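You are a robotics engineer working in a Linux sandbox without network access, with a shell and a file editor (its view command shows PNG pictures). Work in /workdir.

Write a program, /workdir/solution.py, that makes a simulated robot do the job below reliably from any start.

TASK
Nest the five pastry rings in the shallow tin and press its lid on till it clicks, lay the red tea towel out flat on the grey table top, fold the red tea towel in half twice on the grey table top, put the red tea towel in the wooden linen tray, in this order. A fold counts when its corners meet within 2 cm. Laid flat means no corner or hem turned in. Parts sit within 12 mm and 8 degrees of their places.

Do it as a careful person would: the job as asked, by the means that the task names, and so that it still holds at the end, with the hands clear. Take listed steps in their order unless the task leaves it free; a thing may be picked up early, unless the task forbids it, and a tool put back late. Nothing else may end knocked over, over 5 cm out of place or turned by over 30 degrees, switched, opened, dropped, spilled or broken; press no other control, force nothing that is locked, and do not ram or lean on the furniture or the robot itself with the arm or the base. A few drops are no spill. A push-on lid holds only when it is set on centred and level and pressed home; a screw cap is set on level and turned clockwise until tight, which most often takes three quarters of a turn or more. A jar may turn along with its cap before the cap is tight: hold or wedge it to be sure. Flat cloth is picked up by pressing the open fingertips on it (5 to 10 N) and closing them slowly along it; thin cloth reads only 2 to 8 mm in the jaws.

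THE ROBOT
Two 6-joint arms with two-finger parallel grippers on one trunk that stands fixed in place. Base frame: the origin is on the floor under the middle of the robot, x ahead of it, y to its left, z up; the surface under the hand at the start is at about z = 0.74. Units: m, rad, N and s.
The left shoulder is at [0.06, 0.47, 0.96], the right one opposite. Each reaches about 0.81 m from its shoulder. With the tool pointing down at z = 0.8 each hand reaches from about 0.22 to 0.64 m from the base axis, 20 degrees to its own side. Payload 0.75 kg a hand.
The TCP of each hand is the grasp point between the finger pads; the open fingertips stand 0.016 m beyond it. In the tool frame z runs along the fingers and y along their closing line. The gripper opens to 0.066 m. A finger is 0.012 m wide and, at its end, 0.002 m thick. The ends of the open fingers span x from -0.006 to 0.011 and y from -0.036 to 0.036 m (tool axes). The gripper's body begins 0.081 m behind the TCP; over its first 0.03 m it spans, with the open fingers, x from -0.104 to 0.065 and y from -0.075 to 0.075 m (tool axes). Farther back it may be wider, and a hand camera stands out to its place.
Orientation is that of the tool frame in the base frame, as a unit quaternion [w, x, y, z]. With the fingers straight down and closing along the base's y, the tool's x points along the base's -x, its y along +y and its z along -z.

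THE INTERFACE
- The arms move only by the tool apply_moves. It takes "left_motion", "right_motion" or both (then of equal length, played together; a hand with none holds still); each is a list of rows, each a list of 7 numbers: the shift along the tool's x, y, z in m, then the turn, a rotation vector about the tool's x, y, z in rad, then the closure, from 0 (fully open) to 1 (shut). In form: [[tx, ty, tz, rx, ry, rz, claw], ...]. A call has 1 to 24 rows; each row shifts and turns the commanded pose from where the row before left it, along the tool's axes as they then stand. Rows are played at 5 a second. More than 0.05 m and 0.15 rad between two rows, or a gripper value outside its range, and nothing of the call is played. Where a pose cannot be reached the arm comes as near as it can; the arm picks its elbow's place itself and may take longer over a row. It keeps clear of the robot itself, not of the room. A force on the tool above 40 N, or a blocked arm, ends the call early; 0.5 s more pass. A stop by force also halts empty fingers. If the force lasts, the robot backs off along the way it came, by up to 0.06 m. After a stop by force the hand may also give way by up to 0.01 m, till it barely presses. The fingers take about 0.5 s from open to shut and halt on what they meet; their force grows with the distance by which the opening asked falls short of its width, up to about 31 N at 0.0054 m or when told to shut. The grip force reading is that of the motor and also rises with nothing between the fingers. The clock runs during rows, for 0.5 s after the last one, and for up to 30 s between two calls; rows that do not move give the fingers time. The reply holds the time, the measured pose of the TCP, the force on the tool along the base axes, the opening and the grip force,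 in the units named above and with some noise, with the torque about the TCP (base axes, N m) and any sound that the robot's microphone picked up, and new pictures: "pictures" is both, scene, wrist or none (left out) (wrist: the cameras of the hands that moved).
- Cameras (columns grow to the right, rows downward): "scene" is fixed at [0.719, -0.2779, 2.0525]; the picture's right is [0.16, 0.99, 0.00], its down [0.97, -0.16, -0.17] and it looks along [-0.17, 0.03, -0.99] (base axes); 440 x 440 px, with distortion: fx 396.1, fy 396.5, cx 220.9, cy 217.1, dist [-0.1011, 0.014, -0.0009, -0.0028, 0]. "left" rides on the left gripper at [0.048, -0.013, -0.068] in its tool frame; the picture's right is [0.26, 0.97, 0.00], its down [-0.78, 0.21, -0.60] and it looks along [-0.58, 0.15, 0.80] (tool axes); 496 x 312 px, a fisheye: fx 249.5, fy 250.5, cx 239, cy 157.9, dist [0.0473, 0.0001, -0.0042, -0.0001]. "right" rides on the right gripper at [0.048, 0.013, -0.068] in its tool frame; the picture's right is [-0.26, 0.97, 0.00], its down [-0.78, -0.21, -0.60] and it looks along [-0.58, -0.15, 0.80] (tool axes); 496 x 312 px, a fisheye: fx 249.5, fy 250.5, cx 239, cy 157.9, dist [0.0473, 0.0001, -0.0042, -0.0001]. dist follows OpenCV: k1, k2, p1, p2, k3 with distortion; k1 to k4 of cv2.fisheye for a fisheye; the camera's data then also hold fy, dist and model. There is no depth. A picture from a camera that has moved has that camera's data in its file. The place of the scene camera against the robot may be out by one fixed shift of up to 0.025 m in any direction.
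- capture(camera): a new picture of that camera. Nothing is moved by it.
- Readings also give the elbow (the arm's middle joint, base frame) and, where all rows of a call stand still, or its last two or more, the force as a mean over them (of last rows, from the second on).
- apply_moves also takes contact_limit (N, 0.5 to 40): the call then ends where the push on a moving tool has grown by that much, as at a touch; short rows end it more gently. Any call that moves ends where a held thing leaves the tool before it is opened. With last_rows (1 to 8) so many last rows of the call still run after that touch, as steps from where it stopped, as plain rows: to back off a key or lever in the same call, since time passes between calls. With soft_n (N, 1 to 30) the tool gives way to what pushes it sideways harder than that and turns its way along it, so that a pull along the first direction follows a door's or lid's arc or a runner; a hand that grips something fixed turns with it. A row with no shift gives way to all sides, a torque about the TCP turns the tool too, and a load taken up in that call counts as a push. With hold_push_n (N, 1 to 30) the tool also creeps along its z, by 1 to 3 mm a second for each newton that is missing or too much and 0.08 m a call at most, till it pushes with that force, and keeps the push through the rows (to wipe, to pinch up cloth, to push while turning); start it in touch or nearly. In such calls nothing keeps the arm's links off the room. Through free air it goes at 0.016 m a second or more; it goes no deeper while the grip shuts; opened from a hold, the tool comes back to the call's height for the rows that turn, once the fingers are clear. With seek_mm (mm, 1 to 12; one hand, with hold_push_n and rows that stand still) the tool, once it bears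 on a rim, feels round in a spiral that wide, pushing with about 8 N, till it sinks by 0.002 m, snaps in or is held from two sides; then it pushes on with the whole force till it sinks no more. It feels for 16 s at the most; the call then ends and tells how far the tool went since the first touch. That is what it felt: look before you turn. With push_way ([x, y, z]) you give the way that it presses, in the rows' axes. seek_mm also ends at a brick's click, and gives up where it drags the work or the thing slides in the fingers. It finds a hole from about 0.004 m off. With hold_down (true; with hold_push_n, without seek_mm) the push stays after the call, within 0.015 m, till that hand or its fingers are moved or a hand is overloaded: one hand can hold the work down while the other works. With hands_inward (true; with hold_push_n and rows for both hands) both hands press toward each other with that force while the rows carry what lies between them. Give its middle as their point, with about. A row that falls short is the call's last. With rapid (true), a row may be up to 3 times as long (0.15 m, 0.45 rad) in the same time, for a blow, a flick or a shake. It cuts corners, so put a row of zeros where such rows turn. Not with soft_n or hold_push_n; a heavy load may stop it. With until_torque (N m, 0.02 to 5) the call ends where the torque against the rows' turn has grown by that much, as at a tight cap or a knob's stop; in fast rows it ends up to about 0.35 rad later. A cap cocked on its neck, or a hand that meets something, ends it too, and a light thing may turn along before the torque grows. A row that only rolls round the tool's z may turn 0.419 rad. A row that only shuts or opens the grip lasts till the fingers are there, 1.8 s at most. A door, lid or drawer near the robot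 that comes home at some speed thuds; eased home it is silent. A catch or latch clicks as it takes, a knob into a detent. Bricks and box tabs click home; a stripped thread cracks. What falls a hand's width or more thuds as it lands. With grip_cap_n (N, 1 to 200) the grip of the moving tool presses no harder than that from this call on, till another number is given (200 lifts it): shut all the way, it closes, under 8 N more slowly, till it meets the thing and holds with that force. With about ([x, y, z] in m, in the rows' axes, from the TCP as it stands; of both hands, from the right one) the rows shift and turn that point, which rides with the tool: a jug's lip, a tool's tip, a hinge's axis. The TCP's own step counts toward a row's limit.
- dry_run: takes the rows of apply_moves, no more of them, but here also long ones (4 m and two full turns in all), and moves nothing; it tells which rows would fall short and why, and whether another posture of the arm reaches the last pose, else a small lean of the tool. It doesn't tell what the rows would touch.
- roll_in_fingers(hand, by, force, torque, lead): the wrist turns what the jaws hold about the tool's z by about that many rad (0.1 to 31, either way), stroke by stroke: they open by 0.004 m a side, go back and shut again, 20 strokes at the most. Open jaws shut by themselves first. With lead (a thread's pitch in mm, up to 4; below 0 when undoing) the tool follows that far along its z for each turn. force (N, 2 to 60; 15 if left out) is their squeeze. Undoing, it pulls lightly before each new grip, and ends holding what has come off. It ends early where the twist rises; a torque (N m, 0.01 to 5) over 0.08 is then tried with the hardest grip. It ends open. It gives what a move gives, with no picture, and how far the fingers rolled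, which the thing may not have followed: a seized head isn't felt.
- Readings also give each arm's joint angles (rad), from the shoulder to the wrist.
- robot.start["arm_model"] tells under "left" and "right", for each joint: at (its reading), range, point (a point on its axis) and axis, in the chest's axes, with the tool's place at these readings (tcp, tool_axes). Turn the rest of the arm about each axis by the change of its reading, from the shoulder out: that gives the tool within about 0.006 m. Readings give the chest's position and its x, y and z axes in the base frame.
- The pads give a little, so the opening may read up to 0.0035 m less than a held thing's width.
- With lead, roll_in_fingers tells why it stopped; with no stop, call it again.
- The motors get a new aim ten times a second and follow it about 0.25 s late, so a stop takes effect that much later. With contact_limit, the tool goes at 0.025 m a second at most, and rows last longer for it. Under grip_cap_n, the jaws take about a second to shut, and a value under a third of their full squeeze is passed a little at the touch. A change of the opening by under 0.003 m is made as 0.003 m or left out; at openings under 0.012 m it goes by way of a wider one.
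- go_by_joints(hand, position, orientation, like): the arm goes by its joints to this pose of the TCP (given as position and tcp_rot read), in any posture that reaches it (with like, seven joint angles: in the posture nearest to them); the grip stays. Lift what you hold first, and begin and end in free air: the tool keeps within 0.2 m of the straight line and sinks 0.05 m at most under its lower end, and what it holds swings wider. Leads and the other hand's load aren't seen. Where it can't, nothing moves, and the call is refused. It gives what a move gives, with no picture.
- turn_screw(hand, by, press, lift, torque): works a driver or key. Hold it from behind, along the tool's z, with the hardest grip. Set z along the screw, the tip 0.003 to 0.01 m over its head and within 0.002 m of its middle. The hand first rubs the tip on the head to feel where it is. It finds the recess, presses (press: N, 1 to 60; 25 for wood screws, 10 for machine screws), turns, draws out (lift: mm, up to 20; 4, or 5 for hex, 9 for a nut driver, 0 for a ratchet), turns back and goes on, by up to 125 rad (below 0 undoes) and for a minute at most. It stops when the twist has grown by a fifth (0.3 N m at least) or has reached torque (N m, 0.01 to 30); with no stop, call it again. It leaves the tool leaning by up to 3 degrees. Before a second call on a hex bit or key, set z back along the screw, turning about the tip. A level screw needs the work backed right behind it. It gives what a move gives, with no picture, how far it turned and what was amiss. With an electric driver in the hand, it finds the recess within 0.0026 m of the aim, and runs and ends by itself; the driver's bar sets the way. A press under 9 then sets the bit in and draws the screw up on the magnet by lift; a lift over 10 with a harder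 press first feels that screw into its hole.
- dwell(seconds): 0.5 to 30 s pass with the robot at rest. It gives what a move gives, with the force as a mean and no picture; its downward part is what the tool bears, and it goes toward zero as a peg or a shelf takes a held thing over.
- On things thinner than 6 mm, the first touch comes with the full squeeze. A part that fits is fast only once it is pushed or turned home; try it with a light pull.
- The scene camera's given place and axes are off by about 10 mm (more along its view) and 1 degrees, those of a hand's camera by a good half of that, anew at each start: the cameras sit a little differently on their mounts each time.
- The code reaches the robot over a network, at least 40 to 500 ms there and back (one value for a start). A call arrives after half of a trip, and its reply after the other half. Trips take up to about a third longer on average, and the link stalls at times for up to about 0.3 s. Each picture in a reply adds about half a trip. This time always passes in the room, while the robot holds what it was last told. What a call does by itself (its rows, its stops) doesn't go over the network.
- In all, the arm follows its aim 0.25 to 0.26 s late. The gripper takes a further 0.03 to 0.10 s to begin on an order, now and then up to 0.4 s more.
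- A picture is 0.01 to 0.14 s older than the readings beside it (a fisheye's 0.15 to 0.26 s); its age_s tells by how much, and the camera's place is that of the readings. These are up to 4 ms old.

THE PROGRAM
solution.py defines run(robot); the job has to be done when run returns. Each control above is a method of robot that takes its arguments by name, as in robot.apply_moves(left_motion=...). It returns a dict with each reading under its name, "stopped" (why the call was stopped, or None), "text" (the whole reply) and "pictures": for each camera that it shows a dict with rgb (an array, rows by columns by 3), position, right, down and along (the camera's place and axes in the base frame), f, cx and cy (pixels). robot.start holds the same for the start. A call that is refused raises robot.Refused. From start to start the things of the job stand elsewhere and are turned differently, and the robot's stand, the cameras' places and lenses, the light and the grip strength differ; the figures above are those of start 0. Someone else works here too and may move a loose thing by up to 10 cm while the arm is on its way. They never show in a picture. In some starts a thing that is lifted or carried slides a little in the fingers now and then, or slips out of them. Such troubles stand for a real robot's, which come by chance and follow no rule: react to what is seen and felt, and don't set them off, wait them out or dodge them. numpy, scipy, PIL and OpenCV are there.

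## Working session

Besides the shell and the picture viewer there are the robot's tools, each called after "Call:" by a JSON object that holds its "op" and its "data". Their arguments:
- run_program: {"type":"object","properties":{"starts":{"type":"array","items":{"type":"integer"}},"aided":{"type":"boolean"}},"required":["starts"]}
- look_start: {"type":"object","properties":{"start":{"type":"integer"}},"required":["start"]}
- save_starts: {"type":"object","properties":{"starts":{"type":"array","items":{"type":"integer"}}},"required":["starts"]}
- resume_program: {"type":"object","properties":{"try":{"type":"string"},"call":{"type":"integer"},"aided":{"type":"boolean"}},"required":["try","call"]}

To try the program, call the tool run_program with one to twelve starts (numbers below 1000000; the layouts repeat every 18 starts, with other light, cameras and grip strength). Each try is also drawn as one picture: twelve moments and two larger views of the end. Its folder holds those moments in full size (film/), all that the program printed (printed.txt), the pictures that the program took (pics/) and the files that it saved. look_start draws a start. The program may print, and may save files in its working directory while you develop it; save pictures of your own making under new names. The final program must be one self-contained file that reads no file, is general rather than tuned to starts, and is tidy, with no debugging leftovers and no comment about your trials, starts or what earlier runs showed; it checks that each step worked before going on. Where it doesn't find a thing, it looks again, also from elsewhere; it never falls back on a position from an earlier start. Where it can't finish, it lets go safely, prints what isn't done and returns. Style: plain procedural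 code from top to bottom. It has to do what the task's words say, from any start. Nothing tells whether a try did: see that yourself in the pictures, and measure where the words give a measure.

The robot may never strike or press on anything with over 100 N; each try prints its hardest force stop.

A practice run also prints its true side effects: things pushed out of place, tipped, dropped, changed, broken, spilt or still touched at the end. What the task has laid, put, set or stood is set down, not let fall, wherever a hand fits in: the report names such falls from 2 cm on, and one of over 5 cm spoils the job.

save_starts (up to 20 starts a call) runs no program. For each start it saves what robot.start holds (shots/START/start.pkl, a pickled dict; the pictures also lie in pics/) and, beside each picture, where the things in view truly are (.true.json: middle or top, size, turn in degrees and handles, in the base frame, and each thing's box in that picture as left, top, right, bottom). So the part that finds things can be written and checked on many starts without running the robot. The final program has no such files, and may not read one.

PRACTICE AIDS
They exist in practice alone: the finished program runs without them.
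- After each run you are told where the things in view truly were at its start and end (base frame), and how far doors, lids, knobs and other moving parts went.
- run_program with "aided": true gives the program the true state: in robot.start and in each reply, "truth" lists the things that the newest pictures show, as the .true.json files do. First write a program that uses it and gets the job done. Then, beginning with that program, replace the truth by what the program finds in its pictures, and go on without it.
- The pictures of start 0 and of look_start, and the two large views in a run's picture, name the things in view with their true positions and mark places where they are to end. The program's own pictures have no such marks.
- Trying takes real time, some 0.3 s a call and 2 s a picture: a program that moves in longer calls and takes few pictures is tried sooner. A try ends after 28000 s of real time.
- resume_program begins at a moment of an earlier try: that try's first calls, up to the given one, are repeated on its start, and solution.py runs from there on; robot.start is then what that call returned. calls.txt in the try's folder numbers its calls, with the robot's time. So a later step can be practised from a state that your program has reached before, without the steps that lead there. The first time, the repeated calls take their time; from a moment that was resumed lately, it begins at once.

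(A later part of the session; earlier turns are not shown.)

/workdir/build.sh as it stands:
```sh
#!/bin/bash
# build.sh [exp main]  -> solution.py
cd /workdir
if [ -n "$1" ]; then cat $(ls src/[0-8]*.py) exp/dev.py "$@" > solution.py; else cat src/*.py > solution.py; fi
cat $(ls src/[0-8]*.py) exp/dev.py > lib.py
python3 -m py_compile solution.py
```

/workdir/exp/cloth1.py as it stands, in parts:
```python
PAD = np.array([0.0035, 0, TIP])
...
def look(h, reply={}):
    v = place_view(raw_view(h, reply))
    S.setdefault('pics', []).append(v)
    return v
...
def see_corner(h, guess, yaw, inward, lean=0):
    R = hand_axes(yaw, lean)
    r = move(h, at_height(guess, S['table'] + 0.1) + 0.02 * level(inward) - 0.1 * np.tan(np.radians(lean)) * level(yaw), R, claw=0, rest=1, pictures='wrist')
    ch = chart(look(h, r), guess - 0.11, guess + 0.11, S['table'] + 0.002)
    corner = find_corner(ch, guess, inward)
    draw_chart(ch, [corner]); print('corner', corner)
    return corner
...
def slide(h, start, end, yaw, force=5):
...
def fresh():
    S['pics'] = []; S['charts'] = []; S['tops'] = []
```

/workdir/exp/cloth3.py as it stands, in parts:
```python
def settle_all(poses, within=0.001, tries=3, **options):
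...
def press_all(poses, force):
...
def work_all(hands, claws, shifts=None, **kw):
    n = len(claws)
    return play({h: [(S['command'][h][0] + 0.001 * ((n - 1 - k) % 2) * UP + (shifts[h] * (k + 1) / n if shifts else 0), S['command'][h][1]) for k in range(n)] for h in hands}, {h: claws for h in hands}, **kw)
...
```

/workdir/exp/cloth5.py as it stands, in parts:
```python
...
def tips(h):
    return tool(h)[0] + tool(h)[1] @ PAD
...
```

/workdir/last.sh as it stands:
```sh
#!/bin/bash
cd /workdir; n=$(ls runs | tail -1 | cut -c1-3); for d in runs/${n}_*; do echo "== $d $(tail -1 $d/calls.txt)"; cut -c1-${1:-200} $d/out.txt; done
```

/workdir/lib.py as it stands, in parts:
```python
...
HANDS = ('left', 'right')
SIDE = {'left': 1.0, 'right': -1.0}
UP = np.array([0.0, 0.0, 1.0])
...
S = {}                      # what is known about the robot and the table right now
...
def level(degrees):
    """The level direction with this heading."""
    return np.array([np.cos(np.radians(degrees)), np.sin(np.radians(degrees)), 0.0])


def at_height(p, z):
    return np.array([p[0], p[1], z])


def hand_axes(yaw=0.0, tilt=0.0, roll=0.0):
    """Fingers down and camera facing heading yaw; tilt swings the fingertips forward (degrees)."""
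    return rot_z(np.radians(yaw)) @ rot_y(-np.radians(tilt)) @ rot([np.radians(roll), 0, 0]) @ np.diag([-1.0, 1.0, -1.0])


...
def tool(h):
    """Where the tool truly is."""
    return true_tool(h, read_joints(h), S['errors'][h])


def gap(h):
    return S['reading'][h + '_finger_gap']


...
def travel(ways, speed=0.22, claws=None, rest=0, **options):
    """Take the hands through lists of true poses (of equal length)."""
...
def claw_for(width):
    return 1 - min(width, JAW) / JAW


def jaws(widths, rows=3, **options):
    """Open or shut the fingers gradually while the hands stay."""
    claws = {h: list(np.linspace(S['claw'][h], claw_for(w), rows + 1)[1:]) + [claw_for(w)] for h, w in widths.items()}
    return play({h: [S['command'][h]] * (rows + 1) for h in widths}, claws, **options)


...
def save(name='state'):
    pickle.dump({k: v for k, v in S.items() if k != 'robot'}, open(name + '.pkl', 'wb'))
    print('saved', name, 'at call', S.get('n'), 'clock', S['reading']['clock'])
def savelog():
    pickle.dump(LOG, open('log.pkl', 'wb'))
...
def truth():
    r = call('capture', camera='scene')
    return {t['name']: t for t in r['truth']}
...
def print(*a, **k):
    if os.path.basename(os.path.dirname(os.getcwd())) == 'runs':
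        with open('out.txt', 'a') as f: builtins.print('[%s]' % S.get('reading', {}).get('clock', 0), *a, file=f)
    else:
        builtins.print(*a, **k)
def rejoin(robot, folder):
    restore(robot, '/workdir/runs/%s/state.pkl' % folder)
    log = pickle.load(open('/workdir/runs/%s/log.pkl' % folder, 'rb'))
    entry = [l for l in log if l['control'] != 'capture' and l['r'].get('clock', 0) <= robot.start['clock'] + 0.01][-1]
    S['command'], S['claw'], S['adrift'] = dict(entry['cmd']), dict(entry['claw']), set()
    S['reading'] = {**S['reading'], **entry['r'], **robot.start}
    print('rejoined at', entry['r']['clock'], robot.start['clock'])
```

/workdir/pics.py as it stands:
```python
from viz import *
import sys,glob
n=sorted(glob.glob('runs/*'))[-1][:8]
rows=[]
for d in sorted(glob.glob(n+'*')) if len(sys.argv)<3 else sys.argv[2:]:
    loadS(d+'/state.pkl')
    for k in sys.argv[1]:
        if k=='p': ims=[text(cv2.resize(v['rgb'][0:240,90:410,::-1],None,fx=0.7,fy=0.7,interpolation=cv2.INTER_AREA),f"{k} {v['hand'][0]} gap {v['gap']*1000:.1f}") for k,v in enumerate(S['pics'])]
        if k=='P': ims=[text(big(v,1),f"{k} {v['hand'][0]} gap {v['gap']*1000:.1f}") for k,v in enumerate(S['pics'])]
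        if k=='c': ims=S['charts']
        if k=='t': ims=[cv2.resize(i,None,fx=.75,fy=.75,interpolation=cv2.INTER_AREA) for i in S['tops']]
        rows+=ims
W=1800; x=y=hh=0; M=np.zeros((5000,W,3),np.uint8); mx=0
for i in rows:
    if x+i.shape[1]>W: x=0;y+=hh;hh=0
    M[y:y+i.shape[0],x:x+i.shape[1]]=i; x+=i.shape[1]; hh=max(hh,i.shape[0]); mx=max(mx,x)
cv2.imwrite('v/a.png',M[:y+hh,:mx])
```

```bash
cd /workdir && for d in $(ls -d runs/* | tail -2); do grep -v "rejoin\|saved\| near " $d/out.txt | cut -c1-130; done; python3 pics.py pt $(ls -d runs/* | tail -2)
```

```text
[253.1] variant 0
[257.2] touch A-D [35.  2.  9.] B-C [26.  4.  6.] C [ 0.269 -0.295  0.741] D [0.282 0.058 0.743] top 0.776 open 0.49 mid [0.389, -
[261.7] down A-D [38.  2.  0.] B-C [20.  6.  3.] C [ 0.283 -0.297  0.741] D [0.283 0.053 0.743] top 0.772 open 0.49 mid [0.392, -0
[268.0] pressed left 268.0 at [0.3418 0.0439 0.7632]  F [0.3, -0.7, 13.0] gap 0.0022 18.6
[268.0] pressed right 268.0 at [ 0.3303 -0.2722  0.7623]  F [-1.3, -0.4, 11.2] gap 0.0022 25.0
[271.9]  left 271.9 at [0.3375 0.0471 0.7628]  F [7.9, -6.4, 10.6] gap 0.0329 0.1
[271.9]  right 271.9 at [ 0.321  -0.2723  0.7614]  F [7.6, 2.3, 7.4] gap 0.0335 0.0
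[271.9] opened A-D [38.  4. -1.] B-C [-3.  8.  6.] C [ 0.284 -0.296  0.74 ] D [0.264 0.049 0.743] top 0.772 open 0.49 mid [0.389, 
[276.1] fold 1 A-D [36.  7.  0.] B-C [-6. 10.  2.] C [ 0.281 -0.296  0.741] D [0.258 0.05  0.743] top 0.774 open 0.5 mid [0.385, -
[253.1] variant 1
[256.8] touch A-D [38.  1.  8.] B-C [28.  0.  9.] C [ 0.266 -0.294  0.741] D [0.282 0.058 0.743] top 0.782 open 0.5 mid [0.388, -0
[260.6] down A-D [44. -2.  0.] B-C [31.  5.  6.] C [ 0.279 -0.296  0.741] D [0.283 0.057 0.743] top 0.766 open 0.49 mid [0.393, -0
[264.3] pressed left 264.3 at [0.3481 0.048  0.7628]  F [-5.2, 7.7, 11.1] gap 0.0023 19.2
[264.3] pressed right 264.3 at [ 0.3369 -0.2722  0.7613]  F [-4.7, -3.5, 23.9] gap 0.0023 25.6
[268.1]  left 268.1 at [0.3439 0.0499 0.763 ]  F [6.3, -5.5, 8.2] gap 0.0338 0.0
[268.1]  right 268.1 at [ 0.331  -0.2695  0.7616]  F [9.0, 0.9, 17.2] gap 0.0328 0.0
[268.1] opened A-D [44.  0.  0.] B-C [31.  6.  7.] C [ 0.26  -0.291  0.741] D [0.264 0.055 0.743] top 0.765 open 0.49 mid [0.383, 
[272.3] fold 1 A-D [44.  1.  3.] B-C [27.  4.  2.] C [ 0.254 -0.292  0.741] D [0.259 0.057 0.743] top 0.765 open 0.49 mid [0.376, 
```

View /workdir/v/a.png

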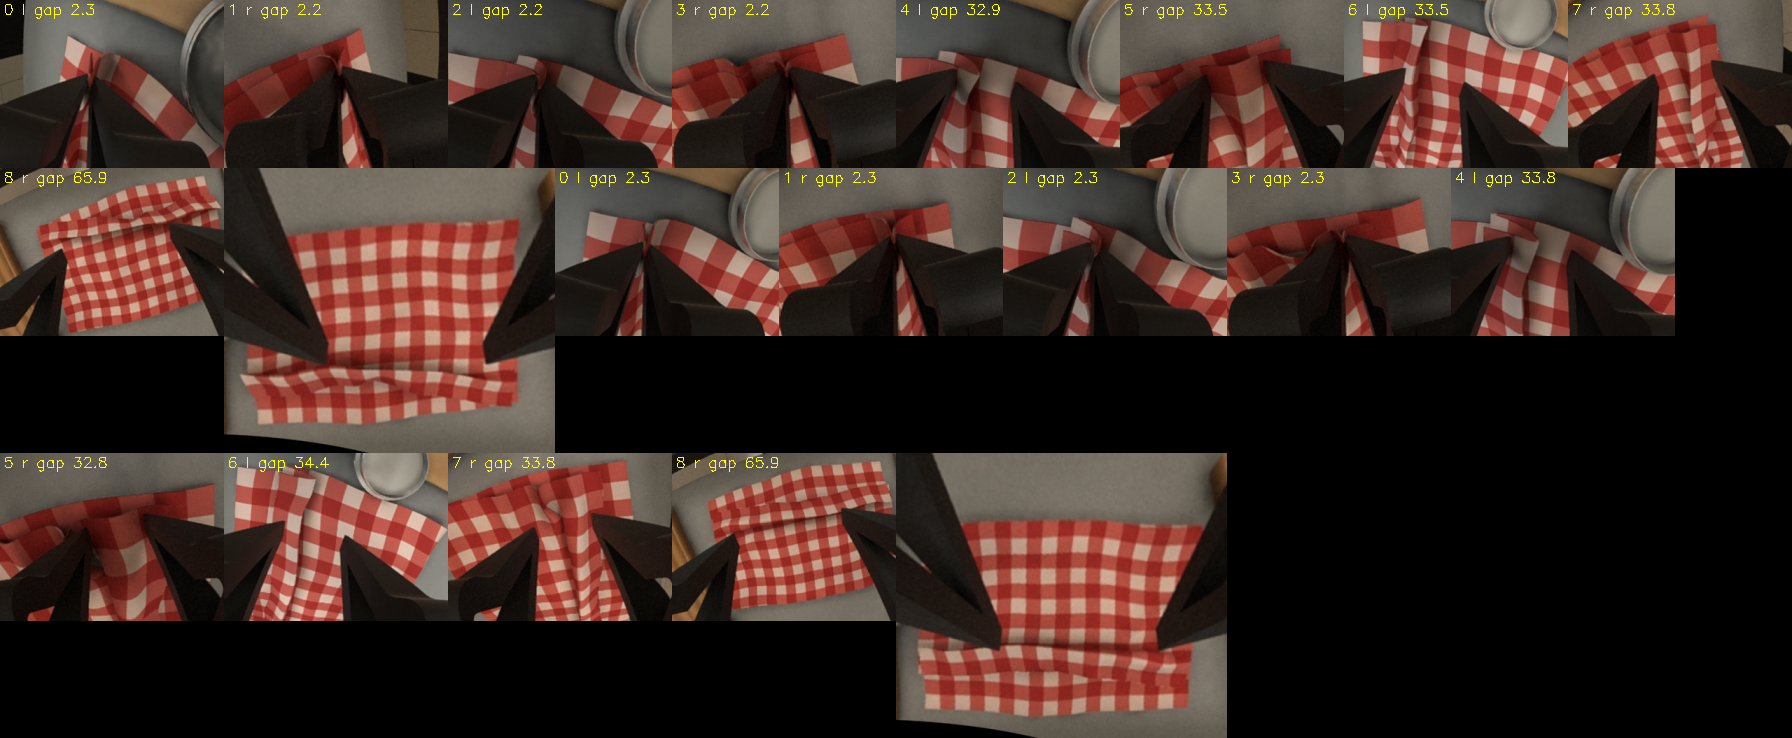

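```bash
cd /workdir && grep -n " 20[89]\." runs/029_start7/calls.txt; cat > exp/e26.py <<'E'
def run(robot):
    rejoin(robot, '029_start7'); fresh()
    z = S['table'] = 0.742
    shift = {h: np.zeros(3) for h in HANDS}
    for width, inset in ((0.036, 0.003), (0.036, 0.0), (0.030, 0.002), (0.042, 0.002), (0.042, -0.002), (0.054, 0.0)):
        c = np.array(truth()['red tea towel']['own_corners'])
        grips = {}
        for h, k in (('left', 0), ('right', 1)):
            yaw = S['facing'][h]
            corner, a, b, score = see_corner(h, c[k] + [0.012, 0, 0], yaw, yaw / 2)
            if h == 'right': a, b = b, a
            if corner[0] < 0.258:
                p = corner + [0.025, -0.014 * SIDE[h], 0]
                slide(h, p, p + [0.275 - corner[0], 0, 0], 0)
                corner, a, b, score = see_corner(h, at_height([0.27, c[k, 1]], z), yaw, yaw / 2)
                if h == 'right': a, b = b, a
            p = corner + 0.012 * level(a) + (inset + width / 2) * level(b)
            grips[h] = (p, hand_axes(a), corner, level(b))
        poses = {h: (g[0] - g[1] @ PAD - shift[h], g[1]) for h, g in grips.items()}
        settle_all({h: (p + 0.02 * UP, R) for h, (p, R) in poses.items()}, within=0.0015, tries=2, claws={h: claw_for(width) for h in HANDS})
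        press_all(poses, 8)
        real = {}
        for h in HANDS:
            shift[h] = (tool(h)[0] - poses[h][0]) * [1, 1, 0]; look(h)
            real[h] = round(1000 * ((tips(h) - grips[h][2]) @ grips[h][3] - gap(h) / 2), 1)
        work_all(HANDS, [claw_for(w) for w in np.linspace(width, 0.012, 7)[1:]] + [1, 1, 1])
        first = [(gap(h), S['reading'][h + '_grip_force']) for h in HANDS]
        for _ in range(3):
            weak = [h for h in poses if S['reading'][h + '_grip_force'] < 14 or gap(h) > 0.008]
            if not weak: break
            work_all(weak, [claw_for(max(0.0035, max(gap(h) for h in weak) + 0.0005))] * 2)
            work_all(weak, [1, 1])
        r = travel({h: [(p + 0.05 * UP + [0.012, 0, 0], R)] for h, (p, R) in poses.items()}, speed=0.08, rest=1, pictures='wrist')
        c = np.array(truth()['red tea towel']['own_corners'])
        print('RESULT', width, inset, real, first, [gap(h) for h in HANDS], [((c[k] - tips(h)) * 1000).round() for k, h in enumerate(HANDS)])
        for h in HANDS: look(h, r)
        travel({h: [(p + 0.022 * UP + [0.008, 0, 0], R)] for h, (p, R) in poses.items()}, speed=0.08, rest=1)
        jaws({h: 0.03 for h in HANDS}, rows=1)
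        t = truth()['red tea towel']; c = np.array(t['own_corners'])
        print('RESULT   released', [((c[k] - tips(h)) * 1000).round() for k, h in enumerate(HANDS)], t['top_z'], (c[3] - c[0])[0], (c[2] - c[1])[0])
    save(); savelog()
E
./build.sh exp/cloth[1-5].py exp/view.py exp/e26.py
```

```text
106:106 208.2 s apply_moves
107:107 208.6 s capture
```

```bash
cd /workdir; ls; ls src exp; wc -l src/*.py exp/*.py
```

```text
__pycache__
ba.py
build.sh
cal
cam.py
exp
last.sh
lib.py
mont.py
pics
pics.py
runs
sc.py
shots
solution.py
src
start0
t1.py
t10.py
t11.py
t2.py
t20.py
t21.py
t22.py
t23.py
t24.py
t25.py
t26.py
t3.py
t30.py
t31.py
t32.py
t33.py
t34.py
t35.py
t36.py
t4.py
t5.py
t6.py
t7.py
t8.py
t9.py
tab.py
up.py
v
variant
viz.py
exp:
base0.py
base1.py
cloth0.py
cloth1.py
cloth2.py
cloth3.py
cloth4.py
cloth5.py
dev.py
e1.py
e10.py
e11.py
e12.py
e13.py
e14.py
e15.py
e16.py
e17.py
e18.py
e19.py
e2.py
e20.py
e21.py
e22.py
e23.py
e24.py
e25.py
e26.py
e3.py
e4.py
e5.py
e6.py
e7.py
e8.py
e9.py
view.py

src:
10_base.py
20_motion.py
30_camera.py
40_calib.py
  156 src/10_base.py
  119 src/20_motion.py
   75 src/30_camera.py
  141 src/40_calib.py
   58 exp/base0.py
  106 exp/base1.py
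   71 exp/cloth0.py
  163 exp/cloth1.py
   49 exp/cloth2.py
   78 exp/cloth3.py
   22 exp/cloth4.py
   22 exp/cloth5.py
   60 exp/dev.py
   27 exp/e1.py
   16 exp/e10.py
   24 exp/e11.py
   32 exp/e12.py
   41 exp/e13.py
   36 exp/e14.py
   35 exp/e15.py
   29 exp/e16.py
   23 exp/e17.py
   36 exp/e18.py
   39 exp/e19.py
   37 exp/e2.py
   11 exp/e20.py
   29 exp/e21.py
   26 exp/e22.py
   48 exp/e23.py
   28 exp/e24.py
   27 exp/e25.py
   41 exp/e26.py
   26 exp/e3.py
   31 exp/e4.py
   31 exp/e5.py
   34 exp/e6.py
   13 exp/e7.py
    5 exp/e8.py
   27 exp/e9.py
   24 exp/view.py
 1896 total
```

Call:
{"op": "resume_program", "data": {"try": "029_start7", "call": 106, "aided": true}}

```text
start 7: the program ran to its end; ended at 565 s after 188 calls; force stops 0; side effects: none; picture: runs/043_start7/film.png
truly, at the start (base frame, m): shallow tin middle [0.401, 0.094, 0.759], turned -3.0 degrees; purple pastry ring middle [0.465, 0.269, 0.767], turned 14.0 degrees; blue pastry ring middle [0.29, 0.167, 0.767], turned -96.0 degrees; green pastry ring middle [0.25, 0.262, 0.767], turned -18.0 degrees; yellow pastry ring middle [0.323, 0.269, 0.767], turned -131.0 degrees; red pastry ring middle [0.487, 0.156, 0.767], turned 73.0 degrees; deep tin lid middle [0.595, 0.187, 0.775], turned 37.0 degrees; red tea towel middle [0.437, -0.121, 0.757], its own corners [[0.315, -0.047, 0.77], [0.35, -0.241, 0.741], [0.578, -0.209, 0.755], [0.561, -0.054, 0.741]], 25% lying open; grey table top top [0.598, -0.123, 0.74], turned -90.0 degrees; linen tray top [0.422, -0.475, 0.746], turned -81.0 degrees; pastry board middle [0.378, 0.187, 0.746], turned -90.0 degrees; wooden coaster middle [0.614, 0.172, 0.744], turned -68.0 degrees; wooden linen tray middle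 [0.422, -0.475, 0.757], turned -81.0 degrees; blue washing tub middle [0.632, 0.391, 0.772], turned -90.0 degrees
truly, at the end (base frame, m): shallow tin middle [0.401, 0.094, 0.759], turned -3.0 degrees; purple pastry ring middle [0.465, 0.269, 0.767], turned 14.0 degrees; blue pastry ring middle [0.29, 0.167, 0.767], turned -96.0 degrees; green pastry ring middle [0.25, 0.262, 0.767], turned -18.0 degrees; yellow pastry ring middle [0.323, 0.269, 0.767], turned -131.0 degrees; red pastry ring middle [0.487, 0.156, 0.767], turned 73.0 degrees; deep tin lid middle [0.595, 0.187, 0.775], turned 37.0 degrees; red tea towel middle [0.467, -0.13, 0.741], its own corners [[0.206, 0.041, 0.741], [0.246, -0.271, 0.741], [0.715, -0.308, 0.743], [0.721, 0.044, 0.741]], 99% lying open; grey table top top [0.598, -0.123, 0.74], turned -90.0 degrees; linen tray top [0.422, -0.475, 0.746], turned -81.0 degrees; pastry board middle [0.378, 0.187, 0.746], turned -90.0 degrees; wooden linen tray middle [0.422, -0.475, 0.757], turned -81.0 degrees; wooden coaster middle [0.614, 0.172, 0.744], turned -68.0 degrees
```

```bash
cd /workdir; ./last.sh | grep RESULT; cat exp/e26.py; cat src/10_base.py src/20_motion.py
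```

```text
[263.9] RESULT 0.036 0.003 {'left': np.float64(4.1), 'right': np.float64(5.4)} [(0.0, 7.5), (0.0011, 2.1)] [0.0, 0.0] [array([-60.,   8., -54.]), array([-48., -14., -52.])]
[268.5] RESULT   released [array([-53.,   4., -22.]), array([-43., -14., -23.])] 0.757 0.501 0.496
[323.4] RESULT 0.036 0.0 {'left': np.float64(-0.5), 'right': np.float64(-0.6)} [(0.0038, 4.7), (0.0038, 6.4)] [0.0, 0.0022] [array([-57.,  -5., -54.]), array([-6., -4., -3.])]
[328.1] RESULT   released [array([-48.,  -7., -23.]), array([-19.,  -5.,  -4.])] 0.762 0.508 0.479
[390.2] RESULT 0.03 0.002 {'left': np.float64(0.6), 'right': np.float64(0.2)} [(0.0004, 3.6), (0.0027, 3.9)] [0.0, 0.0014] [array([-64., -23., -53.]), array([ -7., -14.,  -4.])]
[394.9] RESULT   released [array([-56., -24., -23.]), array([-39., -17., -24.])] 0.751 0.513 0.491
[455.9] RESULT 0.042 0.002 {'left': np.float64(0.3), 'right': np.float64(0.8)} [(0.0016, 2.9), (0.0079, 3.5)] [0.0, 0.0025] [array([-90., -10., -54.]), array([-13.,  -2., -28.])]
[460.6] RESULT   released [array([-83.,  -9., -25.]), array([-20.,  -2., -24.])] 0.772 0.511 0.46199999999999997
[500.6] RESULT 0.042 -0.002 {'left': np.float64(-0.8), 'right': np.float64(-3.5)} [(0.0, 18.6), (0.0025, 3.3)] [0.0, 0.0022] [array([-28.,   4., -57.]), array([-10.,  -2., -31.])]
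[506.3] RESULT   released [array([-24.,  -2., -21.]), array([-11.,   9., -18.])] 0.771 0.513 0.45599999999999996
[559.5] RESULT 0.054 0.0 {'left': np.float64(-8.2), 'right': np.float64(-0.8)} [(0.0, 19.6), (0.0025, 15.0)] [0.0, 0.0023] [array([-56.,   9., -59.]), array([-8., 14., -4.])]
[564.5] RESULT   released [array([-45.,   7., -23.]), array([-19.,   5., -20.])] 0.76 0.515 0.469
def run(robot):
    rejoin(robot, '029_start7'); fresh()
    z = S['table'] = 0.742
    shift = {h: np.zeros(3) for h in HANDS}
    for width, inset in ((0.036, 0.003), (0.036, 0.0), (0.030, 0.002), (0.042, 0.002), (0.042, -0.002), (0.054, 0.0)):
        c = np.array(truth()['red tea towel']['own_corners'])
        grips = {}
        for h, k in (('left', 0), ('right', 1)):
            yaw = S['facing'][h]
            corner, a, b, score = see_corner(h, c[k] + [0.012, 0, 0], yaw, yaw / 2)
            if h == 'right': a, b = b, a
            if corner[0] < 0.258:
                p = corner + [0.025, -0.014 * SIDE[h], 0]
                slide(h, p, p + [0.275 - corner[0], 0, 0], 0)
                corner, a, b, score = see_corner(h, at_height([0.27, c[k, 1]], z), yaw, yaw / 2)
                if h == 'right': a, b = b, a
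            p = corner + 0.012 * level(a) + (inset + width / 2) * level(b)
            grips[h] = (p, hand_axes(a), corner, level(b))
        poses = {h: (g[0] - g[1] @ PAD - shift[h], g[1]) for h, g in grips.items()}
        settle_all({h: (p + 0.02 * UP, R) for h, (p, R) in poses.items()}, within=0.0015, tries=2, claws={h: claw_for(width) for h in HANDS})
        press_all(poses, 8)
        real = {}
        for h in HANDS:
            shift[h] = (tool(h)[0] - poses[h][0]) * [1, 1, 0]; look(h)
            real[h] = round(1000 * ((tips(h) - grips[h][2]) @ grips[h][3] - gap(h) / 2), 1)
        work_all(HANDS, [claw_for(w) for w in np.linspace(width, 0.012, 7)[1:]] + [1, 1, 1])
        first = [(gap(h), S['reading'][h + '_grip_force']) for h in HANDS]
        for _ in range(3):
            weak = [h for h in poses if S['reading'][h + '_grip_force'] < 14 or gap(h) > 0.008]
            if not weak: break
            work_all(weak, [claw_for(max(0.0035, max(gap(h) for h in weak) + 0.0005))] * 2)
            work_all(weak, [1, 1])
        r = travel({h: [(p + 0.05 * UP + [0.012, 0, 0], R)] for h, (p, R) in poses.items()}, speed=0.08, rest=1, pictures='wrist')
        c = np.array(truth()['red tea towel']['own_corners'])
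        print('RESULT', width, inset, real, first, [gap(h) for h in HANDS], [((c[k] - tips(h)) * 1000).round() for k, h in enumerate(HANDS)])
        for h in HANDS: look(h, r)
        travel({h: [(p + 0.022 * UP + [0.008, 0, 0], R)] for h, (p, R) in poses.items()}, speed=0.08, rest=1)
        jaws({h: 0.03 for h in HANDS}, rows=1)
        t = truth()['red tea towel']; c = np.array(t['own_corners'])
        print('RESULT   released', [((c[k] - tips(h)) * 1000).round() for k, h in enumerate(HANDS)], t['top_z'], (c[3] - c[0])[0], (c[2] - c[1])[0])
    save(); savelog()
"""Nest the pastry rings in the tin, press its lid on, then spread, fold and put away the tea towel."""
import cv2
import numpy as np
from scipy import ndimage, sparse
from scipy.linalg import block_diag
from scipy.optimize import least_squares
from scipy.sparse.csgraph import connected_components
from scipy.spatial.transform import Rotation

HANDS = ('left', 'right')
SIDE = {'left': 1.0, 'right': -1.0}
UP = np.array([0.0, 0.0, 1.0])
JAW = 0.066                 # widest opening
TIP = 0.016                 # fingertips beyond the TCP
UPPER_ARM = np.array([0.05955, 0.0, 0.3])
FOREARM = 0.3
WRIST = 0.1998
JOINT_LOW = np.array([-2.9, -1.7, 0.25, -2.9, 0.25, -2.9])
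JOINT_HIGH = np.array([2.9, 1.195, 3.0, 2.9, 2.15, 2.9])
MID_POSTURE = np.array([0.7, 0.4, 1.4, 0.0, 1.4, 0.7])

S = {}                      # what is known about the robot and the table right now


class Trouble(Exception):
    """A step could not be done."""


# ---------------------------------------------------------------- geometry

def unit(v):
    v = np.asarray(v, float)
    return v / np.maximum(np.linalg.norm(v, axis=-1, keepdims=True), 1e-12)


def norm(v):
    return np.linalg.norm(v, axis=-1)


def rot(v):
    return cv2.Rodrigues(np.asarray(v, float))[0]


def rotvec(R):
    return Rotation.from_matrix(R).as_rotvec()


def rot_z(a):
    c, s = np.cos(a), np.sin(a)
    return np.array([[c, -s, 0], [s, c, 0], [0, 0, 1.0]])


def rot_y(a):
    c, s = np.cos(a), np.sin(a)
    return np.array([[c, 0, s], [0, 1.0, 0], [-s, 0, c]])


def swing(a, b):
    """The smallest turn that takes direction a to direction b."""
    axis = np.cross(a, b)
    return rot(unit(axis) * np.arctan2(norm(axis), np.dot(a, b)))


def degrees_between(a, b):
    return np.degrees(np.arccos(np.clip(unit(a) @ unit(b), -1, 1)))


def heading(v):
    return np.degrees(np.arctan2(v[1], v[0]))


def level(degrees):
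    """The level direction with this heading."""
    return np.array([np.cos(np.radians(degrees)), np.sin(np.radians(degrees)), 0.0])


def at_height(p, z):
    return np.array([p[0], p[1], z])


def hand_axes(yaw=0.0, tilt=0.0, roll=0.0):
    """Fingers down and camera facing heading yaw; tilt swings the fingertips forward (degrees)."""
    return rot_z(np.radians(yaw)) @ rot_y(-np.radians(tilt)) @ rot([np.radians(roll), 0, 0]) @ np.diag([-1.0, 1.0, -1.0])


# ---------------------------------------------------------------- arm model

def shoulder(h):
    return np.array([0.06, 0.47 * SIDE[h], 0.96])


def forward(h, q):
    """Tool pose of the ideal arm at joint angles q."""
    s = -SIDE[h]
    upper = rot_z(s * q[0]) @ rot_y(q[1])
    fore = upper @ rot_y(q[2])
    R = fore @ rot_z(s * q[3]) @ rot_y(q[4]) @ rot_z(s * q[5])
    return shoulder(h) + upper @ UPPER_ARM + FOREARM * fore[:, 2] + WRIST * R[:, 2], R


def inverse(h, p, R):
    """Joint angles of the ideal arm, elbow up; the arm is stretched toward a pose that is too far."""
    s = -SIDE[h]
    w = p - WRIST * R[:, 2] - shoulder(h)
    turn = np.arctan2(w[1], w[0])
    length, crook = norm(UPPER_ARM), np.arctan2(UPPER_ARM[0], UPPER_ARM[2])
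    bend = np.arccos(np.clip((w @ w - length ** 2 - FOREARM ** 2) / (2 * length * FOREARM), -1, 1))
    lean = np.arctan2(np.hypot(w[0], w[1]), w[2]) - np.arctan2(FOREARM * np.sin(bend), length + FOREARM * np.cos(bend))
    M = (rot_z(turn) @ rot_y(lean + bend)).T @ R
    return np.array([s * turn, lean - crook, bend + crook, s * np.arctan2(M[1, 2], M[0, 2]),
                     np.arccos(np.clip(M[2, 2], -1, 1)), s * np.arctan2(M[2, 1], -M[2, 0])])


def true_tool(h, q, errors):
    """Tool pose at read joint angles q. errors: joint zeros, camera mount, arm base, joint gains (6 each)."""
    p, R = forward(h, q + errors[:6] + errors[18:24] * (q - MID_POSTURE))
    B = rot(errors[15:18])
    return shoulder(h) + errors[12:15] + B @ (p - shoulder(h)), B @ R


def true_camera(h, q, errors):
    p, R = true_tool(h, q, errors)
    place, axes = S['mount'][h]
    return p + R @ (place + errors[6:9]), R @ rot(errors[9:12]) @ axes


def joints_for(h, p, R):
    """The joint readings at which the tool truly has this pose."""
    e = S['errors'][h]
    B = rot(e[15:18])
    q = inverse(h, shoulder(h) + B.T @ (p - shoulder(h) - e[12:15]), B.T @ R)
    return (q - e[:6] + e[18:24] * MID_POSTURE) / (1 + e[18:24])


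def slack(h, p, R):
    """How far the joints stay from their ends at this pose (rad); below 0 it is out of reach."""
    q = joints_for(h, p, R)
    return min(np.min(q - JOINT_LOW), np.min(JOINT_HIGH - q))


def read_pose(h):
    w, x, y, z = S['reading'][h + '_tcp_rot']
    return np.array(S['reading'][h + '_position'], float), Rotation.from_quat([x, y, z, w]).as_matrix()


def read_joints(h):
    return inverse(h, *read_pose(h))


def tool(h):
    """Where the tool truly is."""
    return true_tool(h, read_joints(h), S['errors'][h])


def gap(h):
    return S['reading'][h + '_finger_gap']


# ---------------------------------------------------------------- moving

def call(control, **arguments):
    reply = getattr(S['robot'], control)(**arguments)
    S['reading'] = {**S['reading'], **reply}
    return reply


def play(paths, claws=None, pictures=None, **options):
    """Send the hands through lists of commanded poses, one pose a row. Returns the last reply."""
    count = len(next(iter(paths.values())))
    for first in range(0, count, 24):
        motions = {}
        for h, poses in paths.items():
            rows = []
            for k in range(first, min(first + 24, count)):
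                (p0, R0), (p, R) = S['command'][h], poses[k]
                if claws and h in claws:
                    S['claw'][h] = float(np.clip(claws[h][k], 0, 1))
                rows.append([float(v) for v in (*(R0.T @ (p - p0)), *rotvec(R0.T @ R), S['claw'][h])])
                S['command'][h] = (p, R)
            motions[h + '_motion'] = rows
        if pictures and first + 24 >= count:
            options['pictures'] = pictures
        reply = call('apply_moves', **motions, **options)
        if reply['stopped'] or 'out of reach' in reply['text']:
            print('a move fell short:', reply['stopped'] or 'out of reach')
            for h in paths:
                S['command'][h] = read_pose(h)
                S['adrift'].add(h)
            break
    return reply


def between(a, b, t):
    return a[0] + t * (b[0] - a[0]), a[1] @ rot(t * rotvec(a[1].T @ b[1]))


def eased(routes, speed, spin=0.6):
    """Rows along routes of commanded poses, with a soft start and end so that the arm does not overshoot."""
    cost = np.max([[max(norm(b[0] - a[0]) / speed, norm(rotvec(a[1].T @ b[1])) / spin, 1e-6)
                    for a, b in zip(route, route[1:])] for route in routes.values()], axis=0)
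    marks = np.r_[0, np.cumsum(cost)] / 0.2
    for count in range(1, 400):
        k = np.arange(count)
        pace = np.minimum(1.0, np.minimum((k + 1) / 2.5, ((count - k) / 4.0) ** 1.5))
        if pace.sum() >= marks[-1]:
            break
    places = np.interp(np.cumsum(pace) / pace.sum() * marks[-1], marks, np.arange(len(marks)))
    index = np.minimum(places.astype(int), len(cost) - 1)
    return {h: [between(route[i], route[i + 1], t - i) for i, t in zip(index, places)] for h, route in routes.items()}


def friction_lead(h, q, ways):
    """How far the command must lie beyond q for the joints to get there, moving these ways (-1 to 1)."""
    load = 1.0 + 2.6 * np.sin(q[1]) + 1.0 * np.sin(q[1] + q[2])
    rising = np.array([-0.006, -0.008 * load, -0.008, -0.006, -0.007, -0.006])
    sinking = np.array([0.006, 0.007, 0.012, 0.006, 0.007, 0.006])
    share = (np.clip(ways, -1, 1) + 1) / 2
    learned = S['lead'][h]
    return (1 - share) * (rising + learned[0]) + share * (sinking + learned[1])


def travel(ways, speed=0.22, claws=None, rest=0, **options):
    """Take the hands through lists of true poses (of equal length)."""
    routes, ends = {}, {}
    for h, poses in ways.items():
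        before, last = read_joints(h), tool(h)
        routes[h] = [S['command'][h]]
        for pose in poses:
            q = joints_for(h, *pose)
            share = min(1.0, 0.03 / max(norm(pose[0] - last[0]), 0.2 * norm(rotvec(last[1].T @ pose[1])), 1e-6))
            near = before if share == 1.0 else joints_for(h, *between(pose, last, share))
            way = np.clip((q - near) / 0.0012, -1, 1)
            routes[h].append(forward(h, q + friction_lead(h, q, way)))
            before, last = q, pose
        ends[h] = (q, way)
    paths = {h: path + path[-1:] * rest for h, path in eased(routes, speed).items()}
    count = len(next(iter(paths.values())))
    reply = play(paths, {h: [c] * count for h, c in (claws or {}).items()}, **options)
    S['last aim'] = ends
    return reply


def move(h, p, R, claw=None, **options):
    return travel({h: [(np.asarray(p, float), R)]}, claws=None if claw is None else {h: claw}, **options)


def settle(h, p, R, within=0.0008, tries=3, **options):
    """Move through free air, then take up what the joints' friction has left over."""
    for _ in range(tries):
        reply = move(h, p, R, **{'speed': 0.1, **options})
        q, way = S['last aim'][h]
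        miss = np.clip(q - read_joints(h), -0.012, 0.012) * (np.abs(way) > 0.9)
        S['lead'][h] += np.array([np.where(way < 0, 0.7, 0.3), np.where(way > 0, 0.7, 0.3)]) * miss
        S['lead'][h] = np.clip(S['lead'][h], -0.025, 0.025)
        if norm(tool(h)[0] - p) < within:
            break
    return reply


def claw_for(width):
    return 1 - min(width, JAW) / JAW


def jaws(widths, rows=3, **options):
    """Open or shut the fingers gradually while the hands stay."""
    claws = {h: list(np.linspace(S['claw'][h], claw_for(w), rows + 1)[1:]) + [claw_for(w)] for h, w in widths.items()}
    return play({h: [S['command'][h]] * (rows + 1) for h in widths}, claws, **options)


def begin(robot):
    S.update(robot=robot, reading=dict(robot.start), adrift=set())
    S['command'] = {h: read_pose(h) for h in HANDS}
    S['claw'] = {h: claw_for(gap(h)) for h in HANDS}
    S['errors'] = {h: np.zeros(24) for h in HANDS}
    S['lead'] = {h: np.zeros((2, 6)) for h in HANDS}
```

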